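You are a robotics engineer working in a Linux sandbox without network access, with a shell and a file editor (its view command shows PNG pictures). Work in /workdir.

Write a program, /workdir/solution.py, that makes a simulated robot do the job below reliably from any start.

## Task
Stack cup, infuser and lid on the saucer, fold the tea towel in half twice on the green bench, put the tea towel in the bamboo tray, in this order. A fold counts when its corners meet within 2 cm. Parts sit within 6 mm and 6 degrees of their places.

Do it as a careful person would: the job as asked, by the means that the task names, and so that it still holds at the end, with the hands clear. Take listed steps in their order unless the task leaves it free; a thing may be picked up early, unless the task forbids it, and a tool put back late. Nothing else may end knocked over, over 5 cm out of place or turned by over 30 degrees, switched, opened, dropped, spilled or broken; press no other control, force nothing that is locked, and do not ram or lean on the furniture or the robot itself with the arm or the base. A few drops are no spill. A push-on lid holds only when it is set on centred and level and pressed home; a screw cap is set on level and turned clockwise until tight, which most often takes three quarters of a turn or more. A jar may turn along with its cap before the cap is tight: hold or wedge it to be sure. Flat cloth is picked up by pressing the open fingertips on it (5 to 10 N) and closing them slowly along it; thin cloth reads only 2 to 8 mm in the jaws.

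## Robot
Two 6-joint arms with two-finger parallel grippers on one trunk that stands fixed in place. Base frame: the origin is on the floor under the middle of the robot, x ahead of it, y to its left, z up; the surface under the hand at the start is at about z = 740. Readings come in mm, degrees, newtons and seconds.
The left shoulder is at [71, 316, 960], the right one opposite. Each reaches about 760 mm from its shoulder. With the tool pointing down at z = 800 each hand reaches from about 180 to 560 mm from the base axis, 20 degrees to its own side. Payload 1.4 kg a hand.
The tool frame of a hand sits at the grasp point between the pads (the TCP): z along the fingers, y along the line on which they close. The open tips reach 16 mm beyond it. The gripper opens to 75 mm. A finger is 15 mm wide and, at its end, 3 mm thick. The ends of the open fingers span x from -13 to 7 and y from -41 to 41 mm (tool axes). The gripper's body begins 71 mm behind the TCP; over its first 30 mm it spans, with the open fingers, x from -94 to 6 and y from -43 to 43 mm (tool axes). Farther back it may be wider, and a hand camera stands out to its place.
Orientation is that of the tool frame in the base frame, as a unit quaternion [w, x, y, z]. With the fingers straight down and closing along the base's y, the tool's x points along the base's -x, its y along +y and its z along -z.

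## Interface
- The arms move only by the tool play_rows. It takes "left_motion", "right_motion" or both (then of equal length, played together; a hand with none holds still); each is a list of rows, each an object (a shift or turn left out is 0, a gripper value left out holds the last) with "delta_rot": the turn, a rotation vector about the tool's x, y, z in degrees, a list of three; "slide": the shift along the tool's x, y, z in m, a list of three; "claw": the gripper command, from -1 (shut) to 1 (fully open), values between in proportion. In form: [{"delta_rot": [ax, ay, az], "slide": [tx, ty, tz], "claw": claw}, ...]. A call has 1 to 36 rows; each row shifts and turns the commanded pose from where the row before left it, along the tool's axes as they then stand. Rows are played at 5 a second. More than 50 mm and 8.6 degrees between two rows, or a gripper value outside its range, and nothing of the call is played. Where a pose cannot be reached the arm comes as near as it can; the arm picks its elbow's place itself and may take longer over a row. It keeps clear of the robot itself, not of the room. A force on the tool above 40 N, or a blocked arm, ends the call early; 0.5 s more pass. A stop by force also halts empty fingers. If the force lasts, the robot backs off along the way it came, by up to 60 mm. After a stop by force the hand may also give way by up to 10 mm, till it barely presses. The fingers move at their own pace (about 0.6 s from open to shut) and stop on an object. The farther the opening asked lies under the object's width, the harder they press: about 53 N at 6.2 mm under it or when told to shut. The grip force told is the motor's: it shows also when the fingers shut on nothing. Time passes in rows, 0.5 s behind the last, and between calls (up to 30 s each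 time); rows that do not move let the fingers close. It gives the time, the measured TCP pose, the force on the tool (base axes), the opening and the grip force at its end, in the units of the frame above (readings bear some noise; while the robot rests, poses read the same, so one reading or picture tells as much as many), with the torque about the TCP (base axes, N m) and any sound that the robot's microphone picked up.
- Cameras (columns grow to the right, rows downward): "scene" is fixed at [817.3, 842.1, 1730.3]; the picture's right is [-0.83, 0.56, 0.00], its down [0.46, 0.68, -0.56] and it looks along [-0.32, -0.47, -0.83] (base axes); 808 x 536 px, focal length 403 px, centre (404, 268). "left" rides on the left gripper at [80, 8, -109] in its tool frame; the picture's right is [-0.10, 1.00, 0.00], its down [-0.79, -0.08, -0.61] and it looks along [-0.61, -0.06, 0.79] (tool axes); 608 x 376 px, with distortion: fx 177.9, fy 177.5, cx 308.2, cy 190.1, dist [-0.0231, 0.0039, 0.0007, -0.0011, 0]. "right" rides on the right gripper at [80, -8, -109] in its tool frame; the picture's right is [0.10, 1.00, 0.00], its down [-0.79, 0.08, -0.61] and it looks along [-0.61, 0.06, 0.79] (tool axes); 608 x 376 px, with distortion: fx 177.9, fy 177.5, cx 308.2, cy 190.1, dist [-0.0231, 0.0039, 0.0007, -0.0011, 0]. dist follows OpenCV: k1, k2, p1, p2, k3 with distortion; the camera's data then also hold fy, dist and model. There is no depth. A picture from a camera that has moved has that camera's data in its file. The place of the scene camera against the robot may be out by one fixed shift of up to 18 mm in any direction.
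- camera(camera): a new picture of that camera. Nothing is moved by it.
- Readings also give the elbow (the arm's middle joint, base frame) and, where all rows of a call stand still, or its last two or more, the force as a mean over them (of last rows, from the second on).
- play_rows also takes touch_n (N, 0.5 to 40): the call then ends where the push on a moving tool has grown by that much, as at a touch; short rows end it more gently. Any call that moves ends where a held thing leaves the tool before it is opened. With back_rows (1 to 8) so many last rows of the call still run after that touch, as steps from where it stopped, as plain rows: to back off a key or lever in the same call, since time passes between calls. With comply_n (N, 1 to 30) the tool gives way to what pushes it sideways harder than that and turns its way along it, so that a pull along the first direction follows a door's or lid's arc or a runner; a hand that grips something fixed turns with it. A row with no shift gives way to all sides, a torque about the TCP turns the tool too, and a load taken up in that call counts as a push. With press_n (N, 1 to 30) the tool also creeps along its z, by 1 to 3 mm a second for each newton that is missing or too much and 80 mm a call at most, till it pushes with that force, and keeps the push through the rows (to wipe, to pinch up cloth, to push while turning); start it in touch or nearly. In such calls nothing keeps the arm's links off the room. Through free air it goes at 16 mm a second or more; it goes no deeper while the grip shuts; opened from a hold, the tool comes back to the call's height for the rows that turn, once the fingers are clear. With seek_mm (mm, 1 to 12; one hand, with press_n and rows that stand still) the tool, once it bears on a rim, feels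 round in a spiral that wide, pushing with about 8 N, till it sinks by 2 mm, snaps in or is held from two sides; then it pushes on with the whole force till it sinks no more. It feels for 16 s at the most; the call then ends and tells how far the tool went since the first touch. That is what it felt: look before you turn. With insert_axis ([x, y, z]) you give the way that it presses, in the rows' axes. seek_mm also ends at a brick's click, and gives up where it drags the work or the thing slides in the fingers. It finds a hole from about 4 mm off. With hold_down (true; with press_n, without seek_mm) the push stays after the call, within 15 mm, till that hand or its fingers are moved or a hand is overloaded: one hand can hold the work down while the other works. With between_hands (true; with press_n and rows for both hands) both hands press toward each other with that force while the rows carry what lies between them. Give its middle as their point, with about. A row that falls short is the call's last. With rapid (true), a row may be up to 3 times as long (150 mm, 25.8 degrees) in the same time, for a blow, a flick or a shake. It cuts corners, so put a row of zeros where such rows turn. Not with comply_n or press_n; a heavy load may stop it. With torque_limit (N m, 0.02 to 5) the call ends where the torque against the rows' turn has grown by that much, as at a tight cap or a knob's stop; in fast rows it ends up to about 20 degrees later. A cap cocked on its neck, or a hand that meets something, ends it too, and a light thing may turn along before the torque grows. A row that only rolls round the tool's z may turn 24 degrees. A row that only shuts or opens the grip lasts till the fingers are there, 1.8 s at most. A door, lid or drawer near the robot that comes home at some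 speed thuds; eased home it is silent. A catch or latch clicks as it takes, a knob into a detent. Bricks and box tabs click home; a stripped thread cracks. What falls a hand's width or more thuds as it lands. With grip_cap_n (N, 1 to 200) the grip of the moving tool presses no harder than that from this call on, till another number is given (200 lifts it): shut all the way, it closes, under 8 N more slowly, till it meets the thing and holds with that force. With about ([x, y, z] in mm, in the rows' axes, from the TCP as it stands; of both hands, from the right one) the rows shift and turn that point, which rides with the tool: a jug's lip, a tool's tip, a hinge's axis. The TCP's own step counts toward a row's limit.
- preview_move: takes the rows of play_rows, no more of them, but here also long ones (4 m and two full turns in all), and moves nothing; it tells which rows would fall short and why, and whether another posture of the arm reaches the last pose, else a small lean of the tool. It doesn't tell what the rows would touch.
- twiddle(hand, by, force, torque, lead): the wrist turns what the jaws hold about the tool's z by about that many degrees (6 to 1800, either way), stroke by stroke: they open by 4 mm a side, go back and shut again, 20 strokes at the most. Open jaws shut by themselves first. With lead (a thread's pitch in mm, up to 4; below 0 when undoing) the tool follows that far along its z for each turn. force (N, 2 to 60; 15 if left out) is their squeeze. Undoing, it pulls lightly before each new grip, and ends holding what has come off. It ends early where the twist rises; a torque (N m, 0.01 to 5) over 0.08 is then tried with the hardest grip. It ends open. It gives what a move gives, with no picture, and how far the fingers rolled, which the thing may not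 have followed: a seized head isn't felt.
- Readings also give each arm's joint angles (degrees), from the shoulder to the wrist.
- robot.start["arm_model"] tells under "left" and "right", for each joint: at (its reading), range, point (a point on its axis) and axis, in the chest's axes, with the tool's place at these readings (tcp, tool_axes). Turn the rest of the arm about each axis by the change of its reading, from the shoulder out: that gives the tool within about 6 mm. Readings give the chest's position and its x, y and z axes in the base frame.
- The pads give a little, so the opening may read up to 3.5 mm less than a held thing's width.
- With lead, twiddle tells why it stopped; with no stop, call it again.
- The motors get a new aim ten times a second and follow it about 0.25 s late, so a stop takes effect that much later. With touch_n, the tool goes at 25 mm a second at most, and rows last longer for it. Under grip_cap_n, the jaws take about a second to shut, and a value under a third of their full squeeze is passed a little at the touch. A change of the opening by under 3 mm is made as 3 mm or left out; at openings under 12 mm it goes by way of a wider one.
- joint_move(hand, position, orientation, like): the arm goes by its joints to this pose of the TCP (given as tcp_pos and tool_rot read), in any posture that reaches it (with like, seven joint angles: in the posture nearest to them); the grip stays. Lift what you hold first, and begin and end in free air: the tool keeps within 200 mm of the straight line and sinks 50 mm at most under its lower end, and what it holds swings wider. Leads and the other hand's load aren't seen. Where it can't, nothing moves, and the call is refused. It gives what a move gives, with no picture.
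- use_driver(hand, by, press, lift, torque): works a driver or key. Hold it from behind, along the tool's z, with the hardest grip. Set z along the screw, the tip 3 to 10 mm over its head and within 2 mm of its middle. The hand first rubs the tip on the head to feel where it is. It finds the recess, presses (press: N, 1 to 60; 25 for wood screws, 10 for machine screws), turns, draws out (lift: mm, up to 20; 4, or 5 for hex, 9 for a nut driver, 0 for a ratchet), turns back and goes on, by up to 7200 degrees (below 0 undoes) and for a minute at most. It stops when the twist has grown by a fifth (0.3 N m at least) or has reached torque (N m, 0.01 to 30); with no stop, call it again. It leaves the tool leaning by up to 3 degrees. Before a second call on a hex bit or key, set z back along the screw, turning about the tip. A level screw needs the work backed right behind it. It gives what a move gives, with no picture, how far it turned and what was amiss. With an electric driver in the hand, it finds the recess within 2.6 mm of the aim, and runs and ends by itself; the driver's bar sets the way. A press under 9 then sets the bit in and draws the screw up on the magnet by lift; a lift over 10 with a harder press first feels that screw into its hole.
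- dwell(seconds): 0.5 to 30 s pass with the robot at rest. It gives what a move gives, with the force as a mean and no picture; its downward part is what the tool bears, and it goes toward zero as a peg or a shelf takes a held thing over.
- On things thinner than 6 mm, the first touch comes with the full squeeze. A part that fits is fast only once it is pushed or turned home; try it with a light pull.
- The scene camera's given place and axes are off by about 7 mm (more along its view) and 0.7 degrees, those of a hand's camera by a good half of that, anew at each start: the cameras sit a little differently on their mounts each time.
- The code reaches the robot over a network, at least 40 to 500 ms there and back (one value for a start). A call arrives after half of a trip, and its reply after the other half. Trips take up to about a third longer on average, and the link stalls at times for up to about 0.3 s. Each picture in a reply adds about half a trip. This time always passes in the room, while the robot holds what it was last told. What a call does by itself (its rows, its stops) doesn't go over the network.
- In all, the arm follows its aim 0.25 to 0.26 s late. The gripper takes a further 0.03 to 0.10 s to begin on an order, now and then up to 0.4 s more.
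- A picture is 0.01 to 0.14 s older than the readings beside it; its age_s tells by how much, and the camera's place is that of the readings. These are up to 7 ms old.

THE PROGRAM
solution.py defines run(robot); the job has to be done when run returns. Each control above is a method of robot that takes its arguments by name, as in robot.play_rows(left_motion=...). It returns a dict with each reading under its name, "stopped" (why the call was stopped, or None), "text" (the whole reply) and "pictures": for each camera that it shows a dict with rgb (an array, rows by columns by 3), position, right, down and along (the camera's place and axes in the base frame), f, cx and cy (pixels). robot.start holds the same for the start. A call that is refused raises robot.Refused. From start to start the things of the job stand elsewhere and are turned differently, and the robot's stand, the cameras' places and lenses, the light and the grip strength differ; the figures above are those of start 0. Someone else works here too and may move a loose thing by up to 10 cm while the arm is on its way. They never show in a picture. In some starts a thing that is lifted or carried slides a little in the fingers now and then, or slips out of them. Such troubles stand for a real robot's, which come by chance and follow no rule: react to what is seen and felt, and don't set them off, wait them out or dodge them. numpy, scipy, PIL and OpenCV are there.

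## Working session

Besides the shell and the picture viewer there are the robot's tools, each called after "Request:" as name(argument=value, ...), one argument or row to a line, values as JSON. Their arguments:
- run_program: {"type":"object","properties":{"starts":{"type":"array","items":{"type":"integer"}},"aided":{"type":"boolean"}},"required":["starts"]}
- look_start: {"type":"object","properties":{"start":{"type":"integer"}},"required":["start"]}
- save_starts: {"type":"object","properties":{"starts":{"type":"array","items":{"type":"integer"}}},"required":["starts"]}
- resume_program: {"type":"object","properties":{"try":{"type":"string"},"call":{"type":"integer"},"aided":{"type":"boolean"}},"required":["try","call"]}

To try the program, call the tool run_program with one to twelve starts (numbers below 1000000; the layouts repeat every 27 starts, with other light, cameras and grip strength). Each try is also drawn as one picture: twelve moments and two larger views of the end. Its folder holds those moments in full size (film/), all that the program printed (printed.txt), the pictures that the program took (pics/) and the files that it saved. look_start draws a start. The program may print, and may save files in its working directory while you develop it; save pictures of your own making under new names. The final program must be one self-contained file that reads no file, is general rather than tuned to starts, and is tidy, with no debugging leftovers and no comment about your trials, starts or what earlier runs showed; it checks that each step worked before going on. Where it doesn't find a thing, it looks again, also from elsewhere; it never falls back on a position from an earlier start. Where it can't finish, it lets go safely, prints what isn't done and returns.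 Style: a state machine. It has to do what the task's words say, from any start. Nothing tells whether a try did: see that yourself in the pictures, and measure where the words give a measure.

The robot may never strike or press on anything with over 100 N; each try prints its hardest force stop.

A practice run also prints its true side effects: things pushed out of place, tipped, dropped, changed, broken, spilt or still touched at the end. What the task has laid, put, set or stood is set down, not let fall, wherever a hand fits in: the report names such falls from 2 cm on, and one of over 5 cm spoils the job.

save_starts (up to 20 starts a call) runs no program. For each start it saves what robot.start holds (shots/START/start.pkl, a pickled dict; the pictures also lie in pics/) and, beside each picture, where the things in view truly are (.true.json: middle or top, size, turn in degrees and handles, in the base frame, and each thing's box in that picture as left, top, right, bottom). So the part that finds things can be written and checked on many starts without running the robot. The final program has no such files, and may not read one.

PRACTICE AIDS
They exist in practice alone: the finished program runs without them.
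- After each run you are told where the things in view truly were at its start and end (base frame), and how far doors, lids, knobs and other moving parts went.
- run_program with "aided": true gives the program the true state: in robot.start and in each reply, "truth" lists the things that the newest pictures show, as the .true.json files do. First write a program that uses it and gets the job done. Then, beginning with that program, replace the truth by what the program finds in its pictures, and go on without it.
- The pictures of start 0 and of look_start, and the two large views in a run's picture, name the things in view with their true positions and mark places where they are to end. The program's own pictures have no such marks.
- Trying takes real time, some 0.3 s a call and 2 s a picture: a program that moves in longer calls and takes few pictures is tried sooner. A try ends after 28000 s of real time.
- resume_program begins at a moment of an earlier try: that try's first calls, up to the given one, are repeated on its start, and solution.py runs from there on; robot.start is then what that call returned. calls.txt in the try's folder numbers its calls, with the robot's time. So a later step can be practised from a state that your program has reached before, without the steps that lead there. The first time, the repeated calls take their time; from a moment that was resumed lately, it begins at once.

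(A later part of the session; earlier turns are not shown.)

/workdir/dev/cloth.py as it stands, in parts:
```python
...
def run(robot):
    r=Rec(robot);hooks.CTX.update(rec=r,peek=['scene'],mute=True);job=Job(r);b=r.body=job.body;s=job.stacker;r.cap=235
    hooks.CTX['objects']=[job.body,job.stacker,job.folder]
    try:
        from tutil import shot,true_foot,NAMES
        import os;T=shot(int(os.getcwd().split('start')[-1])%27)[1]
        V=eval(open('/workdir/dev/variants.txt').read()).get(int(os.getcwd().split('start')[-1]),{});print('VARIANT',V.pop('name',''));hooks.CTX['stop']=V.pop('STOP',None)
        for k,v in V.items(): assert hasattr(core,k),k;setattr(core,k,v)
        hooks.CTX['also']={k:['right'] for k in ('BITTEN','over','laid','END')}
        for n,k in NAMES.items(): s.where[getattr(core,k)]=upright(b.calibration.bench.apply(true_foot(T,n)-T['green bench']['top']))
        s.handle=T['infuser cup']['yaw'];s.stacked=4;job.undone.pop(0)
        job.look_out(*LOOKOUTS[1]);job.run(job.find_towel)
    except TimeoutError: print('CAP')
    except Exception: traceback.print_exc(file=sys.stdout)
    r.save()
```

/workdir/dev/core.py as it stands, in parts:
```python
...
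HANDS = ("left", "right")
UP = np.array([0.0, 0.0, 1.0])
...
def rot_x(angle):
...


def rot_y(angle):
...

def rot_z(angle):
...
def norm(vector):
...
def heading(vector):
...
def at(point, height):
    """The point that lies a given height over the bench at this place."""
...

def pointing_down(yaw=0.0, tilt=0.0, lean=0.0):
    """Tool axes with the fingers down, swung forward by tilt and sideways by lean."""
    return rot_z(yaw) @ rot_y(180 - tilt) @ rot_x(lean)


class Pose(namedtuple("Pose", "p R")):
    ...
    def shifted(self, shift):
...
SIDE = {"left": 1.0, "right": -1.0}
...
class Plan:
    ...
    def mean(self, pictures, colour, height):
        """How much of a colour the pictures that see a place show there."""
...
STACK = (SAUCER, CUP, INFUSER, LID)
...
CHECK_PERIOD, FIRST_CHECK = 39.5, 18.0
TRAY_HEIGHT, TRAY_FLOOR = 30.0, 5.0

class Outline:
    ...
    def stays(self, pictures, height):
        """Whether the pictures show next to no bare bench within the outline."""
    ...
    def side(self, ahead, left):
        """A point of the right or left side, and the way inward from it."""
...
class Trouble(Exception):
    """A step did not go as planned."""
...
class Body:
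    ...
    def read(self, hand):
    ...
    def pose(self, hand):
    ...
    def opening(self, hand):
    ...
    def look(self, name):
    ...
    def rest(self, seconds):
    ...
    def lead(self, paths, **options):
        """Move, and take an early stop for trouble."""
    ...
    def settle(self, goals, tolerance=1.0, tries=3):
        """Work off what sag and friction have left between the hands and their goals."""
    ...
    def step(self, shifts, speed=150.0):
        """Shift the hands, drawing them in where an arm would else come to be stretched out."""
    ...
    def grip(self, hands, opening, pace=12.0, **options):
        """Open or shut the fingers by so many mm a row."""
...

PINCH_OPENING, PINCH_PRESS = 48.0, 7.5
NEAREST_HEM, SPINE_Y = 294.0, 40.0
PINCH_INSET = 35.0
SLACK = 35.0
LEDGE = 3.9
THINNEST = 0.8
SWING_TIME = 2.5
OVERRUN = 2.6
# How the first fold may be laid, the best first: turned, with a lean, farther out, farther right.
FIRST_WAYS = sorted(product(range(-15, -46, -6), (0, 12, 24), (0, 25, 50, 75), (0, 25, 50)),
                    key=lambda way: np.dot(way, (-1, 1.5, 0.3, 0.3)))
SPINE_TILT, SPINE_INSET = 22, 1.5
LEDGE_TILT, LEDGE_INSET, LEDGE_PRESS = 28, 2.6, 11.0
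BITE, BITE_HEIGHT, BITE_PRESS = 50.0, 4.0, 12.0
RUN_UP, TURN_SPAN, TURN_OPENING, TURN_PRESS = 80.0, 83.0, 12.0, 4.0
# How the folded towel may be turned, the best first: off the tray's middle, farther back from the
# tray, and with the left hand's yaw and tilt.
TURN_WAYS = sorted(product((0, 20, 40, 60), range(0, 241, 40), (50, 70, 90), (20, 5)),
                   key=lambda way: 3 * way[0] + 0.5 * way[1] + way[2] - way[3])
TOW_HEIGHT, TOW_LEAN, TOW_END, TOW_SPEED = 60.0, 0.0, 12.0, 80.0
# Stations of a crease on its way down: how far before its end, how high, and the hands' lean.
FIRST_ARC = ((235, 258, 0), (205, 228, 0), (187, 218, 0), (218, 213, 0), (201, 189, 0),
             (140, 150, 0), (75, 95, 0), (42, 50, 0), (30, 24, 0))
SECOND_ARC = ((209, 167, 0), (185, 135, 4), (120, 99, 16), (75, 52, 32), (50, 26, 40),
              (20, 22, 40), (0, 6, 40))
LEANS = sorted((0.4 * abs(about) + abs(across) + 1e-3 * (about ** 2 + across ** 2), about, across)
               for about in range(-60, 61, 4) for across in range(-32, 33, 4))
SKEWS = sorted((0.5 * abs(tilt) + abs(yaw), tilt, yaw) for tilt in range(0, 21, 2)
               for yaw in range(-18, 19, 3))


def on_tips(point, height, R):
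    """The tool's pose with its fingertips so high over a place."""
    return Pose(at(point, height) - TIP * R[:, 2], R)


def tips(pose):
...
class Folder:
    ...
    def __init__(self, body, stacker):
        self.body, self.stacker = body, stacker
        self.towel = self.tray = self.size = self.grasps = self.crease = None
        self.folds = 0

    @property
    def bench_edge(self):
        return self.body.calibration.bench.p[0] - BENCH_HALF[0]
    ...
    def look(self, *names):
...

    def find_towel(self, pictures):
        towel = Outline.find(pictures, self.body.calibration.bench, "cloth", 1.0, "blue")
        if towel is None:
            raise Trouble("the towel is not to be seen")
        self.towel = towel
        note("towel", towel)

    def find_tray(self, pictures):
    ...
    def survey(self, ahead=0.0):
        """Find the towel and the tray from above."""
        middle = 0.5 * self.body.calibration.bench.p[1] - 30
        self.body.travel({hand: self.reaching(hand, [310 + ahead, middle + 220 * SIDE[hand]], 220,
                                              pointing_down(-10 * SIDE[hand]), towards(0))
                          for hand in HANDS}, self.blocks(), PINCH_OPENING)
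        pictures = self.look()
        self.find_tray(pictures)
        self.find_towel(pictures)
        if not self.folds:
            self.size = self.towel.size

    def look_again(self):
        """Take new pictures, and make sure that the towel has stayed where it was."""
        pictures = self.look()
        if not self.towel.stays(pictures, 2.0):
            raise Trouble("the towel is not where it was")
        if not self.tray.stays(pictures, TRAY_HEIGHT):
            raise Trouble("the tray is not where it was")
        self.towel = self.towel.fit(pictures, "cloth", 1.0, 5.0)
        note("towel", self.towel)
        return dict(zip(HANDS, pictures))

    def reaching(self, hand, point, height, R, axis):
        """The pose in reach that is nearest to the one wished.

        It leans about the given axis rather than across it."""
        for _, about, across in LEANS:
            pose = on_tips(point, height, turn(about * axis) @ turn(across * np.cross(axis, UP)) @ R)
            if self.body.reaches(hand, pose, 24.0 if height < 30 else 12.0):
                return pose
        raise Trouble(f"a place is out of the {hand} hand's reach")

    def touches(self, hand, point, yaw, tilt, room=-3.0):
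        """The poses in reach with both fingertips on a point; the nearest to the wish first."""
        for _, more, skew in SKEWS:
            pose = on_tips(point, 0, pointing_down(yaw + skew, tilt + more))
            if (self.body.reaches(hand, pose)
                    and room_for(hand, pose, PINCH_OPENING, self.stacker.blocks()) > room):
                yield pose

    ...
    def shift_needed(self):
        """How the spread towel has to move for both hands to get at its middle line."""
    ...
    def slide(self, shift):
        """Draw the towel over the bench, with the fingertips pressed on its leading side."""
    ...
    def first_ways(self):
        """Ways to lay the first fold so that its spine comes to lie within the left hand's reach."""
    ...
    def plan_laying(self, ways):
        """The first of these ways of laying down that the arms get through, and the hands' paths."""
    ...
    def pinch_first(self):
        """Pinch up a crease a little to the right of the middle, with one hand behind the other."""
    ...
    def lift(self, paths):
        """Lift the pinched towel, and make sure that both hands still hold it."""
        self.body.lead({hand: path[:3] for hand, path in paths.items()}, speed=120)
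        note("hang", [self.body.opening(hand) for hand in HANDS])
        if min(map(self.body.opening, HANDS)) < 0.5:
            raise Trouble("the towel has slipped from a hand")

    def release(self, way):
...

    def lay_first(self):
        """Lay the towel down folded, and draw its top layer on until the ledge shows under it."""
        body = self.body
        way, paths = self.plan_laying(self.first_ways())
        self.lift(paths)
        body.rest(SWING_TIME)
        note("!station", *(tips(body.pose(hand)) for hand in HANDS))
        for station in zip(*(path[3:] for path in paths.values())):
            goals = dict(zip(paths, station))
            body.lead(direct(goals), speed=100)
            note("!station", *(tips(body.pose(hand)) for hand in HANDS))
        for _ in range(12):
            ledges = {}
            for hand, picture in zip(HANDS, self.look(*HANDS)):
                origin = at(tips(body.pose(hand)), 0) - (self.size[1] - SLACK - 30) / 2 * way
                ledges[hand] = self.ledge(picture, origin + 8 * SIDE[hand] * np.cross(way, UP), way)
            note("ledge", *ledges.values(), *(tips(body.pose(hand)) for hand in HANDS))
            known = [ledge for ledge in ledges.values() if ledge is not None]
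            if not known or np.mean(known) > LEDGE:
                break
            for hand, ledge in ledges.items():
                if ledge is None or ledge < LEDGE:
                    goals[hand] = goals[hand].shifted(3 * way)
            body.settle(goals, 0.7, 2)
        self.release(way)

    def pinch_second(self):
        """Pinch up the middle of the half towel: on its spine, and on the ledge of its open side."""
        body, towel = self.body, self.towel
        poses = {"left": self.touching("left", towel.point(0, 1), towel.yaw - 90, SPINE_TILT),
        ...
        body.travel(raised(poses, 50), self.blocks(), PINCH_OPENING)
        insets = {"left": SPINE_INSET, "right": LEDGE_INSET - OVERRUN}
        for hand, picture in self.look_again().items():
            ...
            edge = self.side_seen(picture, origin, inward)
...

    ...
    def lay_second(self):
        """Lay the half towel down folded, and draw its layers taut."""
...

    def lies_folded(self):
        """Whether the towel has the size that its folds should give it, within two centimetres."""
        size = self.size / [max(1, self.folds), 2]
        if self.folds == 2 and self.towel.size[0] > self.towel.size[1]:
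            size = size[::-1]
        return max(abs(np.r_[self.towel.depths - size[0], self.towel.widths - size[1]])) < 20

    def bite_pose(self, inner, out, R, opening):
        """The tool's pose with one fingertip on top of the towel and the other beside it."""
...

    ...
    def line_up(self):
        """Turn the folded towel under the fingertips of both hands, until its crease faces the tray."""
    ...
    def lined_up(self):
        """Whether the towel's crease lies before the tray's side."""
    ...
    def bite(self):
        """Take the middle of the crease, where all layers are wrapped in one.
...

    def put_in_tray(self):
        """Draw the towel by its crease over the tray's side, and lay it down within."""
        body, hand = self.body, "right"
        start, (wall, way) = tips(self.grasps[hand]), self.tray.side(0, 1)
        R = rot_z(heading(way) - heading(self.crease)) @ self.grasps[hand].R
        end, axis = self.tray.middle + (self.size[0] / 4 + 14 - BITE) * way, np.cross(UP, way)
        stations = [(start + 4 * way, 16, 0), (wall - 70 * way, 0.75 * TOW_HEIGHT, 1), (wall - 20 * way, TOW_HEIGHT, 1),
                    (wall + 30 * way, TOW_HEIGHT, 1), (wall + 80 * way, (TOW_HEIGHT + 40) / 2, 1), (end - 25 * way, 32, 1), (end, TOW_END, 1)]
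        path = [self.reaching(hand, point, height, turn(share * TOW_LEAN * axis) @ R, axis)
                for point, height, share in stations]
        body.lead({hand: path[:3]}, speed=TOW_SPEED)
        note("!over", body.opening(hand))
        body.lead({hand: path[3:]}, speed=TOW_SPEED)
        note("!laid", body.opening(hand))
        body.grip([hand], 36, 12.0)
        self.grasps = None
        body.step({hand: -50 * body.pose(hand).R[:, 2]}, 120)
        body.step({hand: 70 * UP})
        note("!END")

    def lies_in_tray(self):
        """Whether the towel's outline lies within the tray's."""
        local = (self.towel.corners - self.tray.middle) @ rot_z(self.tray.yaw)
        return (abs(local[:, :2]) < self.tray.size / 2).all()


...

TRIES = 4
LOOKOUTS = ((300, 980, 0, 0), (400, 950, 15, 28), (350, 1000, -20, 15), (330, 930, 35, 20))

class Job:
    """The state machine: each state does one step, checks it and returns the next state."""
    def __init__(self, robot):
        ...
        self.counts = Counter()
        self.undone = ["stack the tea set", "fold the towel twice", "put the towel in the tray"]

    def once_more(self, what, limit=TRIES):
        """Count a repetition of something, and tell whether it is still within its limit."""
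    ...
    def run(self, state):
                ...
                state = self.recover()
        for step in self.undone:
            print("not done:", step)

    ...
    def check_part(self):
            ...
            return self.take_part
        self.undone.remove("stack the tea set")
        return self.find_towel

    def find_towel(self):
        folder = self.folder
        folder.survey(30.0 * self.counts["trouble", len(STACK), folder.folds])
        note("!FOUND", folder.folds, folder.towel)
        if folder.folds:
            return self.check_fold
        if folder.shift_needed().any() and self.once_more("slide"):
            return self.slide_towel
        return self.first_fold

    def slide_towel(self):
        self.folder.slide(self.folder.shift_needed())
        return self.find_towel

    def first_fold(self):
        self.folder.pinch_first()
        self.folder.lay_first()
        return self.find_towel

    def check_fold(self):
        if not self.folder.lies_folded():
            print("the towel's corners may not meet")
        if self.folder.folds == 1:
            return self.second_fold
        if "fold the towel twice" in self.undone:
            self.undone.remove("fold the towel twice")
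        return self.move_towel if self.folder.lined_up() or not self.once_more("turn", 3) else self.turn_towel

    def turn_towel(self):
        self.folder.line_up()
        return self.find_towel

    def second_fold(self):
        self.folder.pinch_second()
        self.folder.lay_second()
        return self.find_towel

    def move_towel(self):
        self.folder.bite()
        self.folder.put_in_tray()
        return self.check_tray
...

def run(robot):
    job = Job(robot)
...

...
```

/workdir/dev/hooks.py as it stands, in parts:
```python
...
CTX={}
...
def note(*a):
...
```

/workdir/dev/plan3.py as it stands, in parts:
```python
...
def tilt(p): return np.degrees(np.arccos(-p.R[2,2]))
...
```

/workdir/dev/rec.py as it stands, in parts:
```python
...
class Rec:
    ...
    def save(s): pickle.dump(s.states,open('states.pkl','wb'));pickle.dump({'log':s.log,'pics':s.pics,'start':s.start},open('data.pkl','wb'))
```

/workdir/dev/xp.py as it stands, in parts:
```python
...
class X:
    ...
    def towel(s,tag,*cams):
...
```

```bash
cd /workdir; for d in runs/144_*; do echo "== $d"; grep -E '!FOUND|lined|!BITTEN|!END|PINCHED' $d/notes.txt | sed -E 's/\[\[.*\]\] at.*//; s/ at \[\[.*//' | cut -c1-150; tail -2 $d/notes.txt | cut -c1-120; done 2>&1 | head -150
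```

```text
== runs/144_start162
[9 7] !FOUND 0 [425,47] yaw -2.9 d[306,310] w[459,459] || [[258,-172,741],[568,-190,741],[593,267,741],[279,282,743]] top 752.0
[28 26] !FOUND 0 [453,48] yaw -3.2 d[315,315] w[455,456] || [[283,-168,741],[597,-189,741],[624,268,741],[307,285,743]] top 743.0
[44 48] PINCHED [1.9,2.4] [3.7,0.8] 38.54 [460,51] yaw -2.0 d[313,316] w[418,420] || err [[2,-2],[0,1],[0,-1],[2,3]] top 757.0
[84 90] !FOUND 1 [442,-27] yaw -15.1 d[319,317] w[227,222] || HALF [2,8,2] [0,10,2] yaw -14.8
[129 144] PINCHED [4.6,3.8] [-8.0,10.1] 30.48 [447,-23] yaw -12.3 d[296,290] w[220,219] || HALF [-2,8,1] [6,12,1] yaw -12.0
[142 164] !FOUND 2 [417,-21] yaw 6.1 d[156,151] w[227,240] || GAP 13.4 
[143 164] lined 178.73 105.93 -175.27
[162 189] !FOUND 2 [442,-65] yaw -2.9 d[225,228] w[171,169] || GAP 13.2 
[163 189] lined 58.91 7.88 -93.01
[175 207] !BITTEN 8.90 || GAP 13.2 
[186 221] !END || GAP 14.6 
[193 224] tray [448,-320] yaw 0.2 d[292,299] w[223,225]
[193 224] towel [447,-324] yaw 2.7 d[228,225] w[147,144] || GAP 14.6 [[-2,0,-2],[-4,-8,2],[4,4,0],[3,3,0]] at [552,-232,
== runs/144_start163
[9 5] !FOUND 0 [330,-44] yaw 0.6 d[316,309] w[428,466] || [[176,-262,741],[487,-271,741],[498,186,741],[184,192,743]] top 752.0
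[28 21] !FOUND 0 [465,-43] yaw -2.1 d[318,325] w[454,456] || [[306,-264,741],[621,-274,741],[632,184,741],[317,190,743]] top 744.0
[42 37] PINCHED [2.2,2.6] [-1.5,-27.9] 23.31 [470,-51] yaw -1.0 d[307,310] w[429,430] || err [[-1,-13],[-9,-13],[-7,-2],[0,-1]] top 758.0
[50 45] !FOUND 0 [470,-46] yaw -0.7 d[318,327] w[426,433] || [[315,-256,741],[631,-263,741],[634,169,741],[318,169,743]] top 757.0
[66 67] PINCHED [3.3,2.2] [18.4,-30.4] 25.53 [470,-53] yaw -1.5 d[312,342] w[384,418] || err [[2,-19],[-3,-14],[5,-1],[-19,-1]] top 763.0
[74 73] !FOUND 0 [476,-45] yaw -1.5 d[306,328] w[378,420] || [[310,-221,741],[625,-259,741],[638,158,741],[321,151,743]] top 763.0
[90 90] PINCHED [4.1,2.6] [-2.6,-22.9] 14.22 [477,-55] yaw 0.8 d[323,333] w[357,398] || err [[-10,-13],[-4,-10],[3,1],[-12,-11]] top 770.0
[98 98] !FOUND 0 [483,-46] yaw 0.1 d[307,326] w[376,406] || [[325,-225,741],[641,-248,741],[641,155,741],[326,143,743]] top 767.0
[114 115] PINCHED [3.3,2.6] [-4.4,-22.4] 25.07 [484,-54] yaw 2.7 d[325,320] w[340,385] || err [[-8,-9],[1,1],[5,1],[3,-4]] top 772.0
[159 146] !FOUND 1 [416,-34] yaw -25.1 d[348,307] w[225,246] || HALF [29,-21,0] [28,17,0] yaw -26.4
[172 157] !FOUND 1 [413,-38] yaw -22.5 d[350,304] w[200,250] || HALF [29,-21,0] [28,17,0] yaw -26.5
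[185 167] !FOUND 1 [417,-37] yaw -24.3 d[349,316] w[213,244] || HALF [29,-21,0] [28,17,0] yaw -26.5
[198 177] !FOUND 1 [420,-34] yaw -25.4 d[350,317] w[227,239] || HALF [29,-21,0] [28,17,0] yaw -26.5
[199 177] state check_fold
[199 177] state second_fold
== runs/144_start166
[9 7] !FOUND 0 [382,-201] yaw 1.6 d[310,308] w[459,458] || [[233,-433,741],[544,-426,741],[532,32,741],[218,22,743]] top 752.0
[27 30] !FOUND 0 [464,-184] yaw 2.9 d[319,313] w[455,456] || [[318,-418,741],[634,-405,741],[609,53,741],[298,36,743]] top 745.0
[43 55] PINCHED [2.2,2.2] [8.2,-5.8] 39.11 [473,-186] yaw 4.2 d[317,322] w[412,423] || err [[0,2],[0,-1],[1,3],[-3,-1]] top 758.0
[99 112] !FOUND 1 [407,-146] yaw -30.5 d[318,317] w[229,235] || HALF [0,7,2] [-1,8,2] yaw -31.2
[117 139] PINCHED [2.8,5.5] [4.2,1.5] 27.37 [408,-146] yaw -30.6 d[296,295] w[224,221] || HALF [-1,8,2] [2,9,2] yaw -30.7
[130 162] !FOUND 2 [412,-145] yaw 1.3 d[161,149] w[225,245] || GAP 14.7 
[131 162] lined 309.76 55.00 178.76
[151 194] !FOUND 2 [396,-222] yaw -3.5 d[229,223] w[157,164] || GAP 15.3 
[152 194] lined 156.36 -0.65 -94.80
[162 212] !BITTEN 3.20 || GAP 14.5 
[173 228] !END || GAP 11.9 
[180 232] tray [393,-569] yaw 0.2 d[299,299] w[222,222]
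[180 232] towel [383,-585] yaw -1.3 d[205,227] w[135,148] || GAP 11.9 [[-5,-1,-3],[-1,-5,2],[4,4,1],[2,3,-1]] at [498,-4
== runs/144_start170
[9 6] !FOUND 0 [392,-28] yaw -3.7 d[310,308] w[459,460] || [[222,-245,741],[532,-267,741],[561,190,741],[248,209,743]] top 752.0
[27 24] !FOUND 0 [458,-53] yaw -3.7 d[316,315] w[454,459] || [[287,-268,741],[601,-292,741],[630,166,741],[315,184,743]] top 743.0
[43 47] PINCHED [2.5,2.2] [3.8,2.9] 38.25 [465,-51] yaw -2.9 d[316,313] w[421,419] || err [[0,0],[0,2],[0,0],[2,5]] top 758.0
[92 93] !FOUND 1 [406,-46] yaw -25.8 d[318,316] w[228,233] || HALF [3,6,2] [0,6,2] yaw -26.2
[109 121] PINCHED [4.3,3.6] [3.8,0.3] 30.44 [408,-47] yaw -26.4 d[295,290] w[225,224] || HALF [-1,6,1] [5,9,1] yaw -26.5
[122 142] !FOUND 2 [414,-47] yaw 1.4 d[158,156] w[225,232] || GAP 11.2 
[123 142] lined 257.98 52.36 179.91
[143 169] !FOUND 2 [391,-155] yaw -4.3 d[227,227] w[159,161] || GAP 12.0 
[144 169] lined 74.28 2.46 -94.94
[154 189] !BITTEN 4.30 || GAP 11.4 
[165 202] !END || GAP 9.4 
[172 206] tray [388,-421] yaw -0.1 d[299,299] w[223,224]
[172 206] towel [396,-431] yaw -2.3 d[233,229] w[147,154] || GAP 9.4 [[-5,3,-2],[0,0,2],[3,-2,0],[2,-1,0]] at [512,-369,
== runs/144_start171
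[9 7] !FOUND 0 [352,26] yaw -1.7 d[311,311] w[455,459] || [[192,-198,741],[503,-210,741],[520,247,741],[206,257,743]] top 752.0
[28 31] !FOUND 0 [456,10] yaw -1.9 d[317,317] w[452,457] || [[295,-212,741],[608,-226,741],[626,230,741],[309,242,743]] top 743.0
[44 55] PINCHED [2.0,2.5] [7.8,-8.6] 35.48 [464,12] yaw -0.7 d[317,316] w[418,420] || err [[0,0],[0,3],[0,3],[0,2]] top 757.0
[85 102] !FOUND 1 [426,-57] yaw -14.2 d[325,324] w[229,231] || HALF [3,6,2] [1,7,1] yaw -14.2
[102 127] PINCHED [3.8,4.4] [0.9,-1.2] 31.18 [432,-58] yaw -13.7 d[294,287] w[223,220] || HALF [-2,7,1] [5,9,1] yaw -13.5
[115 149] !FOUND 2 [410,-56] yaw 0.7 d[166,159] w[226,232] || GAP 12.0 
[116 149] lined 202.64 18.13 179.45
[136 178] !FOUND 2 [369,-102] yaw -8.3 d[232,233] w[156,158] || GAP 11.2 
[137 178] lined 80.13 -13.33 -99.27
[148 201] !BITTEN 4.10 || GAP 10.4 
[159 216] !END || GAP 13.9 
[166 220] tray [346,-371] yaw -0.3 d[299,298] w[224,223]
[166 220] towel [347,-384] yaw 0.5 d[242,234] w[149,157] || GAP 13.9 [[-6,5,-2],[2,-1,2],[5,-3,1],[0,0,0]] at [462,-313,
== runs/144_start172
[9 5] !FOUND 0 [445,17] yaw 3.8 d[308,310] w[458,460] || [[306,-220,741],[616,-202,741],[586,255,741],[273,234,743]] top 752.0
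[23 22] PINCHED [2.4,1.8] [5.5,-3.2] 39.42 [453,19] yaw 4.8 d[315,315] w[417,422] || err [[0,1],[-1,1],[2,2],[4,3]] top 757.0
[63 52] !FOUND 1 [446,-54] yaw -19.9 d[317,317] w[229,230] || HALF [1,5,2] [0,8,2] yaw -20.0
[80 75] PINCHED [4.2,3.3] [-4.2,9.1] 30.18 [450,-54] yaw -18.3 d[295,289] w[222,222] || HALF [-2,5,1] [3,9,1] yaw -17.8
[93 92] !FOUND 2 [414,-52] yaw 2.1 d[158,153] w[225,232] || GAP 19.3 
[94 92] lined 202.39 110.40 -178.65
[114 112] !FOUND 2 [443,-104] yaw -5.5 d[222,225] w[158,160] || GAP 18.7 
[115 112] lined 74.34 10.52 -96.03
[126 125] !BITTEN 4.00 || GAP 18.7 
[137 136] !END || GAP 13.0 
[144 138] tray [446,-370] yaw 0.0 d[299,299] w[224,225]
[144 138] towel [447,-383] yaw 3.2 d[210,223] w[158,144] || GAP 13.0 [[4,-1,-2],[-8,-1,2],[1,0,0],[3,1,0]] at [553,-291,
== runs/144_start175
[9 5] !FOUND 0 [489,-46] yaw 6.7 d[308,309] w[459,459] || [[360,-289,741],[669,-256,741],[618,199,741],[306,162,743]] top 752.0
[28 20] !FOUND 0 [455,-45] yaw 7.3 d[315,317] w[458,455] || [[328,-290,741],[641,-251,741],[583,201,741],[270,162,743]] top 743.0
[44 39] PINCHED [2.7,2.5] [3.5,-0.7] 38.42 [461,-42] yaw 8.1 d[317,316] w[419,419] || err [[-2,2],[-2,0],[1,1],[2,4]] top 758.0
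[85 72] !FOUND 1 [436,-59] yaw -14.1 d[316,317] w[228,232] || HALF [2,38,2] [2,41,1] yaw -14.1
[121 121] PINCHED [4.2,3.6] [-0.1,24.6] 32.94 [438,-61] yaw -13.5 d[295,289] w[218,221] || HALF [-13,41,1] [10,43,0] yaw -13.0
[129 130] !FOUND 1 [443,-61] yaw -13.4 d[290,293] w[223,232] || HALF [-12,41,0] [10,43,0] yaw -13.5
[157 161] PINCHED [3.2,7.4] [1.5,29.1] 18.20 [445,-58] yaw -13.0 d[299,265] w[218,220] || HALF [-10,42,1] [6,43,0] yaw -12.3
[165 169] !FOUND 1 [451,-59] yaw -13.4 d[294,284] w[222,231] || HALF [-11,42,0] [8,43,0] yaw -13.5
[187 193] PINCHED [4.6,2.3] [4.8,15.5] 24.36 [449,-56] yaw -14.7 d[300,253] w[221,217] || HALF [-8,41,1] [9,45,0] yaw -14.1
[200 210] !FOUND 2 [395,-59] yaw 0.7 d[162,154] w[216,241] || GAP 43.4 
[201 210] lined 250.10 126.49 -179.92
[220 232] !FOUND 2 [443,-153] yaw -1.2 d[235,226] w[158,163] || GAP 43.9 
[221 232] lined 75.46 -0.46 -92.85
[226 235] towel [442,-154] yaw -0.8 d[238,226] w[163,167] || GAP 43.9 [[-26,-14,0],[2,10,0],[15,4,0],[9,0,0]] at [545,-9
[226 235] bite at [445.0,-186.5,740.0] [-0.0,-1.0,0.0]
== runs/144_start180
[9 5] !FOUND 0 [400,-104] yaw 2.7 d[310,309] w[459,460] || [[256,-338,741],[566,-325,741],[545,131,741],[231,116,743]] top 752.0
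[26 18] !FOUND 0 [457,-98] yaw 2.3 d[317,316] w[453,457] || [[309,-329,741],[625,-320,741],[606,138,741],[291,124,743]] top 743.0
[42 35] PINCHED [1.9,2.2] [0.6,-0.2] 37.75 [463,-97] yaw 2.5 d[316,319] w[417,421] || err [[-1,1],[-1,0],[2,0],[0,1]] top 757.0
[63 56] !FOUND 1 [426,-74] yaw -14.3 d[318,320] w[231,225] || HALF [2,21,2] [-3,-2,0] yaw -16.4
[76 66] !FOUND 1 [426,-74] yaw -14.0 d[318,320] w[229,227] || HALF [2,21,2] [-3,-2,0] yaw -16.4
[89 76] !FOUND 1 [426,-75] yaw -14.0 d[319,320] w[229,227] || HALF [2,21,2] [-3,-2,0] yaw -16.4
[102 86] !FOUND 1 [426,-74] yaw -14.0 d[319,321] w[230,228] || HALF [2,21,2] [-3,-2,0] yaw -16.4
[103 86] state check_fold
[103 86] state second_fold
== runs/144_start181
[9 6] !FOUND 0 [377,-54] yaw -1.5 d[309,309] w[459,460] || [[216,-277,741],[527,-287,741],[539,170,741],[225,177,743]] top 752.0
[28 22] !FOUND 0 [459,-56] yaw -1.6 d[316,314] w[455,458] || [[296,-278,741],[611,-290,741],[623,169,741],[308,176,743]] top 743.0
[42 38] PINCHED [2.3,2.3] [4.3,-1.5] 39.54 [465,-55] yaw -0.5 d[318,317] w[416,420] || err [[-2,1],[0,1],[1,1],[1,1]] top 757.0
[87 73] !FOUND 1 [424,-57] yaw -14.3 d[320,317] w[227,230] || HALF [-2,9,1] [-4,5,2] yaw -14.8
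[104 92] PINCHED [3.8,3.1] [-0.8,6.8] 33.25 [426,-57] yaw -13.5 d[295,288] w[224,223] || HALF [-2,8,1] [0,7,2] yaw -13.4
[117 110] !FOUND 2 [416,-54] yaw 1.6 d[159,154] w[225,232] || GAP 18.1 
[118 110] lined 247.52 58.52 -179.16
[138 133] !FOUND 2 [397,-148] yaw -3.9 d[226,225] w[157,159] || GAP 18.4 
[139 133] lined 77.60 3.02 -94.49
[151 148] !BITTEN 3.60 || GAP 15.9 
[162 159] !END || GAP 10.2 
[169 161] tray [396,-417] yaw 0.1 d[299,298] w[223,225]
[169 161] towel [406,-430] yaw 0.6 d[239,229] w[156,149] || GAP 10.2 [[-4,1,-2],[-5,1,2],[6,-1,1],[3,0,0]] at [518,-360,
== runs/144_start183
[9 6] !FOUND 0 [455,-96] yaw 0.1 d[308,309] w[459,455] || [[299,-324,741],[610,-326,741],[611,132,741],[297,131,743]] top 752.0
[25 38] PINCHED [2.4,1.9] [5.7,-3.0] 42.38 [464,-95] yaw 1.2 d[314,317] w[418,416] || err [[-1,1],[-2,3],[1,-1],[1,1]] top 757.0
[61 76] !FOUND 1 [430,-62] yaw -13.3 d[322,319] w[226,228] || HALF [-4,11,2] [-6,6,2] yaw -13.8
[112 139] PINCHED [3.2,4.1] [-2.3,13.1] 33.78 [434,-61] yaw -11.3 d[292,292] w[217,220] || HALF [-2,9,1] [-5,6,2] yaw -11.6
[125 160] !FOUND 2 [393,-62] yaw 3.1 d[158,157] w[228,230] || GAP 18.9 
[126 160] lined 295.85 124.86 -177.00
[146 187] !FOUND 2 [434,-216] yaw 0.0 d[232,223] w[173,180] || GAP 18.5 
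[147 187] lined 57.80 4.51 -91.40
[159 210] !BITTEN 7.30 || GAP 18.0 
[170 224] !END || GAP 9.7 
[177 228] tray [440,-473] yaw 0.1 d[297,296] w[223,223]
[177 228] towel [445,-480] yaw 0.1 d[233,233] w[138,144] || GAP 9.7 [[-2,-5,-2],[-4,2,2],[4,2,0],[2,2,0]] at [548,-385,7
== runs/144_start185
[9 7] !FOUND 0 [513,-147] yaw 0.0 d[309,309] w[458,458] || [[358,-374,741],[669,-376,741],[669,82,741],[355,81,743]] top 752.0
[28 29] !FOUND 0 [473,-135] yaw -0.5 d[316,317] w[456,452] || [[315,-362,741],[629,-365,741],[632,91,741],[316,94,743]] top 743.0
[44 54] PINCHED [2.5,1.7] [2.2,-6.9] 41.04 [479,-135] yaw 0.7 d[318,318] w[416,415] || err [[-1,0],[1,4],[1,-1],[0,0]] top 758.0
[81 93] !FOUND 1 [500,-128] yaw -17.5 d[319,322] w[224,221] || HALF [0,10,2] [-1,14,2] yaw -17.1
[111 135] PINCHED [2.9,2.9] [9.0,-1.3] 28.64 [501,-128] yaw -17.4 d[299,289] w[214,211] || HALF [-6,12,2] [2,14,2] yaw -17.5
[124 157] !FOUND 2 [430,-141] yaw -4.0 d[160,158] w[231,212] || GAP 17.8 
[125 157] lined 279.71 145.91 176.95
[145 188] !FOUND 2 [492,-189] yaw -6.0 d[228,208] w[177,178] || GAP 17.1 
[146 188] lined 136.79 16.99 -94.93
[156 207] !BITTEN 3.40 || GAP 17.1 
[167 223] !END || GAP 12.9 
```

```bash
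cd /workdir; for d in runs/144_*; do echo "== $d $(grep -E 'PINCHED' $d/notes.txt | tail -1 | sed -E 's/.*PINCHED//; s/ at \[\[.*//; s/\[[0-9]+,-?[0-9]+\] yaw//')"; grep -E '!FOUND 2' $d/notes.txt | head -1 | sed -E 's/.*FOUND 2//';grep easing $d/notes.txt | tail -1; done 2>&1 | head -150
```

```text
== runs/144_start162  [4.6,3.8] [-8.0,10.1] 30.48  -12.3 d[296,290] w[220,219] || HALF [-2,8,1] [6,12,1] yaw -12.0
 [417,-21] yaw 6.1 d[156,151] w[227,240] || GAP 13.4 [[-7,3,-2],[4,3,2],[3,-4,0],[0,-2,0]] at [498,-123,744] top 756.0
[130 144] easing 180.00 [339.0,-23.9,0.0] {'left': 0, 'right': 0} [-4.5,-0.2,7.2,3.5,14.6,29.2,36.4,36.4,36.4] [5.7,0.2,7.3,3.8,14.3,28.1,34.8,34.8,34.8]
== runs/144_start163  [3.3,2.6] [-4.4,-22.4] 25.07  2.7 d[325,320] w[340,385] || err [[-8,-9],[1,1],[5,1],[3,-4]] top 772.0
[116 115] easing 69.00 [452.3,40.0,0.0] {'left': 0, 'right': 0} [-7.0,0.4,0.4,0.4,0.4,0.4,0.4,0.4,0.4,0.4,0.4] [-12.2,-13.0,0.5,0.5,0.5,0.5,0.5,0.5,0.5,0.5,0.5]
== runs/144_start166  [2.8,5.5] [4.2,1.5] 27.37  -30.6 d[296,295] w[224,221] || HALF [-1,8,2] [2,9,2] yaw -30.7
 [412,-145] yaw 1.3 d[161,149] w[225,245] || GAP 14.7 [[-8,4,-2],[1,2,2],[4,-4,1],[3,-2,-1]] at [486,-262,743] top 767.0
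[118 139] easing 180.00 [339.0,-150.3,0.0] {'left': 0, 'right': 0} [-7.8,1.3,19.8,12.4,16.1,30.7,37.8,37.8,37.8] [11.2,-0.2,3.3,3.3,13.9,27.7,34.4,34.4,27.7]
== runs/144_start170  [4.3,3.6] [3.8,0.3] 30.44  -26.4 d[295,290] w[225,224] || HALF [-1,6,1] [5,9,1] yaw -26.5
 [414,-47] yaw 1.4 d[158,156] w[225,232] || GAP 11.2 [[-6,4,-2],[2,1,3],[3,-2,1],[2,-2,-1]] at [489,-160,743] top 755.0
[110 121] easing 180.00 [339.0,-50.5,0.0] {'left': 0, 'right': 0} [-7.6,0.1,11.2,3.8,14.9,29.5,36.7,36.7,36.7] [9.5,-0.1,3.4,3.4,14.0,27.8,34.5,34.5,34.5]
== runs/144_start171  [3.8,4.4] [0.9,-1.2] 31.18  -13.7 d[294,287] w[223,220] || HALF [-2,7,1] [5,9,1] yaw -13.5
 [410,-56] yaw 0.7 d[166,159] w[226,232] || GAP 12.0 [[-5,4,-2],[-1,-1,3],[4,-2,1],[1,-1,-1]] at [489,-171,743] top 755.0
[103 127] easing 180.00 [339.0,-59.4,0.0] {'left': 0, 'right': 0} [-4.2,0.0,11.1,3.7,14.8,29.5,36.6,36.6,36.6] [5.3,-0.0,7.0,3.5,14.1,27.9,34.5,34.5,34.5]
== runs/144_start172  [4.2,3.3] [-4.2,9.1] 30.18  -18.3 d[295,289] w[222,222] || HALF [-2,5,1] [3,9,1] yaw -17.8
 [414,-52] yaw 2.1 d[158,153] w[225,232] || GAP 19.3 [[-13,0,-1],[4,2,2],[6,-3,0],[3,0,-1]] at [489,-164,742] top 757.0
[81 75] easing 180.00 [339.0,-55.1,0.0] {'left': 0, 'right': 0} [-5.9,0.0,7.4,3.7,14.8,29.4,36.6,36.6,36.6] [7.4,-0.0,3.5,3.5,14.1,27.9,34.6,34.6,34.6]
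== runs/144_start175  [4.6,2.3] [4.8,15.5] 24.36  -14.7 d[300,253] w[221,217] || HALF [-8,41,1] [9,45,0] yaw -14.1
 [395,-59] yaw 0.7 d[162,154] w[216,241] || GAP 43.4 [[-15,25,0],[11,-1,0],[4,-14,0],[0,-9,0]] at [466,-163,742] top 763.0
[188 193] easing 180.00 [339.0,-61.2,0.0] {'left': 0, 'right': 0} [-3.9,0.2,11.3,3.9,15.0,29.6,36.8,36.8,36.8] [4.9,-0.2,3.3,3.3,13.8,27.7,34.4,34.4,34.4]
== runs/144_start180  [1.9,2.2] [0.6,-0.2] 37.75  2.5 d[316,319] w[417,421] || err [[-1,1],[-1,0],[2,0],[0,1]] top 757.0
[43 35] easing 75.00 [452.1,21.5,0.0] {'left': 0, 'right': 0} [-5.8,-0.0,10.8,3.6,-0.0,3.6,-0.0,-0.0,-0.0,-0.0,-0.0] [-7.3,-0.0,-0.0,-0.0,-0.0,-0.0,-0.0,-0.0,-0.0,-0.0,-0.0]
== runs/144_start181  [3.8,3.1] [-0.8,6.8] 33.25  -13.5 d[295,288] w[224,223] || HALF [-2,8,1] [0,7,2] yaw -13.4
 [416,-54] yaw 1.6 d[159,154] w[225,232] || GAP 18.1 [[-12,3,-1],[3,2,2],[5,-3,0],[3,-1,-1]] at [491,-166,742] top 756.0
[105 92] easing 180.00 [339.0,-58.6,0.0] {'left': 0, 'right': 0} [-4.2,0.1,14.9,7.5,14.9,29.5,36.7,36.7,36.7] [5.3,-0.1,3.4,3.4,14.0,27.8,34.5,34.5,34.5]
== runs/144_start183  [3.2,4.1] [-2.3,13.1] 33.78  -11.3 d[292,292] w[217,220] || HALF [-2,9,1] [-5,6,2] yaw -11.6
 [393,-62] yaw 3.1 d[158,157] w[228,230] || GAP 18.9 [[-12,3,-2],[2,4,2],[6,-4,0],[4,-2,-2]] at [471,-165,742] top 757.0
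[113 139] easing 180.00 [319.0,-61.2,0.0] {'left': 0, 'right': 0} [-4.0,-0.1,7.3,3.6,14.7,29.3,36.5,36.5,36.5] [5.0,0.1,0.1,3.6,14.2,28.0,34.7,31.4,28.0]
== runs/144_start185  [2.9,2.9] [9.0,-1.3] 28.64  -17.4 d[299,289] w[214,211] || HALF [-6,12,2] [2,14,2] yaw -17.5
 [430,-141] yaw -4.0 d[160,158] w[231,212] || GAP 17.8 [[-9,5,-1],[2,2,3],[5,-6,0],[3,-1,-1]] at [498,-246,742] top 768.0
[112 135] easing 180.00 [357.2,-130.2,0.0] {'left': 0, 'right': 0} [-4.7,3.5,13.2,6.7,16.3,28.7,34.5,34.5,34.5] [6.5,0.0,7.1,3.6,14.1,27.9,34.6,34.6,31.3]
== runs/144_start188  [3.5,4.3] [-6.7,10.6] 28.70  -13.2 d[294,295] w[221,219] || HALF [-5,9,1] [0,9,2] yaw -13.0
 [413,-48] yaw 0.2 d[160,160] w[226,234] || GAP 14.5 [[-9,3,-2],[1,2,2],[5,-3,0],[3,-2,-1]] at [489,-156,743] top 755.0
[132 103] easing 180.00 [339.0,-48.6,0.0] {'left': 0, 'right': 0} [-4.3,-0.1,11.0,3.6,14.7,29.3,36.5,36.5,36.5] [5.5,0.1,3.6,3.6,14.2,28.0,34.7,34.7,34.7]
```

```bash
cd /workdir; cp -r src dev/bak/src_145; python3 - <<'E'
import re
def sub(f,a,b,n=1):
    s=open(f).read();assert s.count(a)==n,(f,a,s.count(a));open(f,'w').write(s.replace(a,b))
g='src/g_towel.py'
s=open(g).read()
i=s.index('PINCH_OPENING, PINCH_PRESS');j=s.index('def on_tips')
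s=s[:i]+'''PINCH_OPENING, PINCH_PRESS = 48.0, 7.5
PINCH_INSET, SLACK = 35.0, 35.0
THINNEST = 0.8
NEAREST_HEM, SPINE_Y = 294.0, 40.0
SWING_TIME = 2.5
LEDGE, TUCKED = 3.9, (-4.5, 13.0)
SPINE_TILT, SPINE_INSET = 22, 1.5
LEDGE_TILT, LEDGE_INSET, LEDGE_PRESS = 28, 2.6, 11.0
RUN_UP, TURN_SPAN, TURN_OPENING, TURN_PRESS = 80.0, 83.0, 12.0, 4.0
BITE, BITE_HEIGHT, BITE_PRESS = 50.0, 4.0, 12.0

# Stations of a crease on its way down: how far before its end, how high, and the hands' lean.
# The first arc goes back a little once the lower layer has touched, which leaves that one flat.
FIRST_ARC = ((235, 258, 0), (203, 230, 0), (185, 219, 0), (220, 221, 0), (202, 193, 0),
             (140, 150, 0), (75, 95, 0), (42, 50, 0), (30, 24, 0))
SECOND_ARC = ((209, 167, 0), (185, 135, 4), (120, 99, 16), (75, 52, 32), (50, 26, 40),
              (20, 22, 40), (0, 6, 40))
# Stations of the folded towel's crease: how far past the tray's side, and how high.
TOW_ARC = ((-70, 45), (-20, 60), (30, 60), (80, 50))

# How the first fold may be laid, the best first: turned, with a lean, farther out, farther right.
FIRST_WAYS = sorted(product(range(-15, -46, -6), (0, 12, 24), (0, 25, 50, 75), (0, 25, 50)),
                    key=lambda way: np.dot(way, (-1, 1.5, 0.3, 0.3)))
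# How the folded towel may be turned, the best first: off the tray's middle, farther back from the
# tray, and with the left hand's yaw and tilt.
TURN_WAYS = sorted(product((0, 20, 40, 60), range(0, 241, 40), (50, 70, 90), (20, 5)),
                   key=lambda way: np.dot(way, (3, 0.5, 1, -1)))
# How a hand may depart from the axes wished for it, the least first.
LEANS = sorted(product(range(-60, 61, 4), range(-32, 33, 4)),
               key=lambda lean: np.abs(lean) @ (0.4, 1) + 1e-3 * np.dot(lean, lean))
SKEWS = sorted(product(range(0, 21, 2), range(-18, 19, 3)),
               key=lambda skew: np.abs(skew) @ (0.5, 1))


'''+s[j:]
open(g,'w').write(s)
sub(g,'for _, about, across in LEANS','for about, across in LEANS')
sub(g,'for _, more, skew in SKEWS','for more, skew in SKEWS')
sub(g,'''        self.folds = 0

''','''        self.folds = 0
        self.confirmed = False

''')
sub(g,'''        pictures = self.look()
        self.find_tray(pictures)
        self.find_towel(pictures)
''','''        pictures, was = self.look(), self.towel
        self.find_tray(pictures)
        self.find_towel(pictures)
        self.confirmed = was is not None and norm(self.towel.corners - was.corners).max() < 8
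''')
sub(g,'if not self.towel.stays(pictures, 2.0):','if not (self.confirmed or self.towel.stays(pictures, 2.0)):')
s=open(g).read()
i=s.index('    def lay_first');j=s.index('    def pinch_second')
s=s[:i]+'''    def ledges(self, way):
        """The ledge behind each hand that holds the first crease, where it can be seen."""
        found = {}
        for hand, picture in zip(HANDS, self.look(*HANDS)):
            origin = at(tips(self.body.pose(hand)), 0) - (self.size[1] - SLACK - 30) / 2 * way
            ledge = self.ledge(picture, origin + 8 * SIDE[hand] * np.cross(way, UP), way)
            if ledge is not None:
                found[hand] = ledge
        note("ledge", *map(found.get, HANDS), *(tips(self.body.pose(hand)) for hand in HANDS))
        return found

    def lower(self, paths):
        """Let the hanging towel come to rest, and lay it down: slowly till both layers touch."""
        self.body.rest(SWING_TIME)
        for k in range(3, len(FIRST_ARC) + 2):
            self.body.lead({hand: [path[k]] for hand, path in paths.items()}, speed=40 if k < 7 else 100)
            note("station", *(tips(self.body.pose(hand)) for hand in HANDS))

    def lay_first(self):
        """Lay the towel down folded, and draw its top layer on until the ledge shows under it.

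        If the top layer's side has come down tucked under, lift the towel and lay it anew."""
        way, paths = self.plan_laying(self.first_ways())
        self.lift({hand: path[:3] for hand, path in paths.items()})
        for lifts_left in (2, 1, 0):
            self.lower(paths)
            ledges = self.ledges(way)
            if not lifts_left or all(TUCKED[0] < ledge < TUCKED[1] for ledge in ledges.values()):
                break
            note("!TUCKED")
            self.lift({hand: path[:5:-1] + [path[2]] for hand, path in paths.items()})
        goals = {hand: path[-1] for hand, path in paths.items()}
        for _ in range(13):
            if not ledges or np.mean(list(ledges.values())) > LEDGE:
                break
            for hand in HANDS:
                if ledges.get(hand, 0.0) < LEDGE:
                    goals[hand] = goals[hand].shifted(3 * way)
            self.body.settle(goals, 0.7, 2)
            ledges = self.ledges(way)
        self.release(way)

'''+s[j:]
open(g,'w').write(s)
sub(g,'self.body.lead({hand: path[:3] for hand, path in paths.items()}, speed=120)','self.body.lead(paths, speed=120)')
sub(g,'''        self.lift(paths)
        self.body.lead({hand: path[3:-2]''','''        self.lift({hand: path[:3] for hand, path in paths.items()})
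        self.body.lead({hand: path[3:-2]''')
sub(g,'"right": LEDGE_INSET - OVERRUN}','"right": 0.0}')
s=open(g).read()
i=s.index('    def lies_folded');j=s.index('    def bite_pose')
s=s[:i]+'''    def lies_folded(self):
        """Whether the towel's sides are about as long as its folds should make them."""
        size = self.size / [self.folds, 2]
        if self.folds == 2 and self.towel.size[0] > self.towel.size[1]:
            size = size[::-1]
        return abs(np.r_[self.towel.depths - size[0], self.towel.widths - size[1]]).max() < 40

'''+s[j:]
i=s.index('    def put_in_tray')
s=s[:i]+'''    def put_in_tray(self):
        """Draw the towel by its crease over the tray's side, and lay it down within."""
        body, hand = self.body, "right"
        start, (wall, way) = tips(self.grasps[hand]), self.tray.side(0, 1)
        R = rot_z(heading(way) - heading(self.crease)) @ self.grasps[hand].R
        end = self.tray.middle + (self.size[0] / 4 + 14 - BITE) * way
        stations = [(start + 4 * way, 16), *((wall + past * way, height) for past, height in TOW_ARC),
                    (end - 25 * way, 32), (end, 12)]
        path = [self.reaching(hand, point, height, R, np.cross(UP, way)) for point, height in stations]
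        for leg in (path[:3], path[3:]):
            body.lead({hand: leg}, speed=80)
            note("towed", body.opening(hand))
            if body.opening(hand) < THINNEST:
                raise Trouble("the towel has slipped from the hand")
        body.grip([hand], 36, 12.0)
        self.grasps = None
        body.step({hand: -50 * body.pose(hand).R[:, 2]}, 120)
        body.step({hand: 70 * UP})
        note("!END")

    def room_in_tray(self):
        """How far the folded towel keeps within the tray's sides; below zero where it is out."""
        off = (self.towel.middle - self.tray.middle) @ rot_z(self.tray.yaw)
        return min(self.tray.size / 2 - abs(off[:2]) - self.size[::-1] / 4)
'''
open(g,'w').write(s)
sub('src/d_outlines.py','TRAY_HEIGHT, TRAY_FLOOR = 30.0, 5.0','TRAY_HEIGHT = 30.0')
sub('src/a_geometry.py','''def pointing_down(yaw=0.0, tilt=0.0, lean=0.0):
    """Tool axes with the fingers down, swung forward by tilt and sideways by lean."""
    return rot_z(yaw) @ rot_y(180 - tilt) @ rot_x(lean)''','''def pointing_down(yaw, tilt=0.0):
    """Tool axes with the fingers down, swung forward by tilt."""
    return rot_z(yaw) @ rot_y(180 - tilt)''')
h='src/h_job.py'
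s=open(h).read()
i=s.index('    def find_towel');j=s.index('def run(robot)')
s=s[:i]+'''    def find_towel(self):
        folder = self.folder
        folder.survey(30.0 * self.counts["trouble", len(STACK), folder.folds])
        note("!FOUND", folder.folds, folder.towel)
        if folder.folds == 2 and folder.room_in_tray() > -140:
            return self.check_tray
        if folder.folds:
            return self.check_fold
        if folder.shift_needed().any() and self.once_more("slide"):
            return self.slide_towel
        return self.first_fold

    def slide_towel(self):
        self.folder.slide(self.folder.shift_needed())
        return self.find_towel

    def first_fold(self):
        self.folder.pinch_first()
        self.folder.lay_first()
        return self.find_towel

    def second_fold(self):
        self.folder.pinch_second()
        self.folder.lay_second()
        return self.find_towel

    def check_fold(self):
        if not self.folder.lies_folded():
            raise Trouble("the towel does not lie folded")
        if self.folder.folds == 1:
            return self.second_fold
        self.done.add(FOLDING)
        if self.folder.lined_up() or not self.once_more("turn", 3):
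            return self.move_towel
        return self.turn_towel

    def turn_towel(self):
        self.folder.line_up()
        return self.find_towel

    def move_towel(self):
        self.folder.bite()
        self.folder.put_in_tray()
        return self.find_towel

    def check_tray(self):
        if self.folder.room_in_tray() < -5:
            raise Trouble("the towel lies across the tray's side")
        self.done.add(PUTTING)
        return None


'''+s[j:]
open(h,'w').write(s)
sub(h,'''        self.undone = ["stack the tea set", "fold the towel twice", "put the towel in the tray"]
''','''        self.done = set()
''')
sub(h,'''TRIES = 4
''','''STEPS = STACKING, FOLDING, PUTTING = (
    "stack the tea set", "fold the towel twice", "put the towel in the tray")
TRIES = 4
''')
sub(h,'''        for step in self.undone:
            print("not done:", step)''','''        for step in STEPS:
            print("done:" if step in self.done else "not done:", step)''')
sub(h,'self.undone.remove("stack the tea set")','self.done.add(STACKING)')
sub('dev/cloth.py','job.undone.pop(0)','job.done.add(STACKING)')
E
python3 dev/build.py; echo '{}' > dev/variants.txt; python3 - <<'E'
import sys;sys.path.insert(0,'/workdir/dev')
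import core
old=sorted((0.4 * abs(about) + abs(across) + 1e-3 * (about ** 2 + across ** 2), about, across) for about in range(-60, 61, 4) for across in range(-32, 33, 4))
print([o[1:] for o in old]==core.LEANS)
old=sorted((0.5 * abs(tilt) + abs(yaw), tilt, yaw) for tilt in range(0, 21, 2) for yaw in range(-18, 19, 3))
print([o[1:] for o in old]==core.SKEWS)
E
cat > dev/full.py <<'E'
import sys;sys.path.insert(0,'/workdir/dev')
from core import *
import core,hooks,traceback,os
from rec import Rec
def run(robot):
    r=Rec(robot);hooks.CTX.update(rec=r,peek=['scene'] if robot.start.get('truth') else None,mute=True);job=Job(r);r.body=job.body;r.cap=520
    hooks.CTX['objects']=[job.body,job.stacker,job.folder]
    try:
        V=eval(open('/workdir/dev/variants.txt').read()).get(int(os.getcwd().split('start')[-1]),{});print('VARIANT',V.pop('name',''));hooks.CTX['stop']=V.pop('STOP',None)
        for k,v in V.items(): assert hasattr(core,k),k;setattr(core,k,v)
        job.run(job.find_parts)
    except TimeoutError: print('CAP')
    except Exception: traceback.print_exc(file=sys.stdout)
    r.save()
E
printf "import sys;sys.path.insert(0,'/workdir/dev')\nfrom full import run\n" > solution.py; python3 -m pyflakes dev/core.py 2>&1 | head; df -h /workdir | tail -1; nproc
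```

```text
True
True
python3.13: No module named pyflakes
/dev/vda        252G   13G   69G  16% /
2
```

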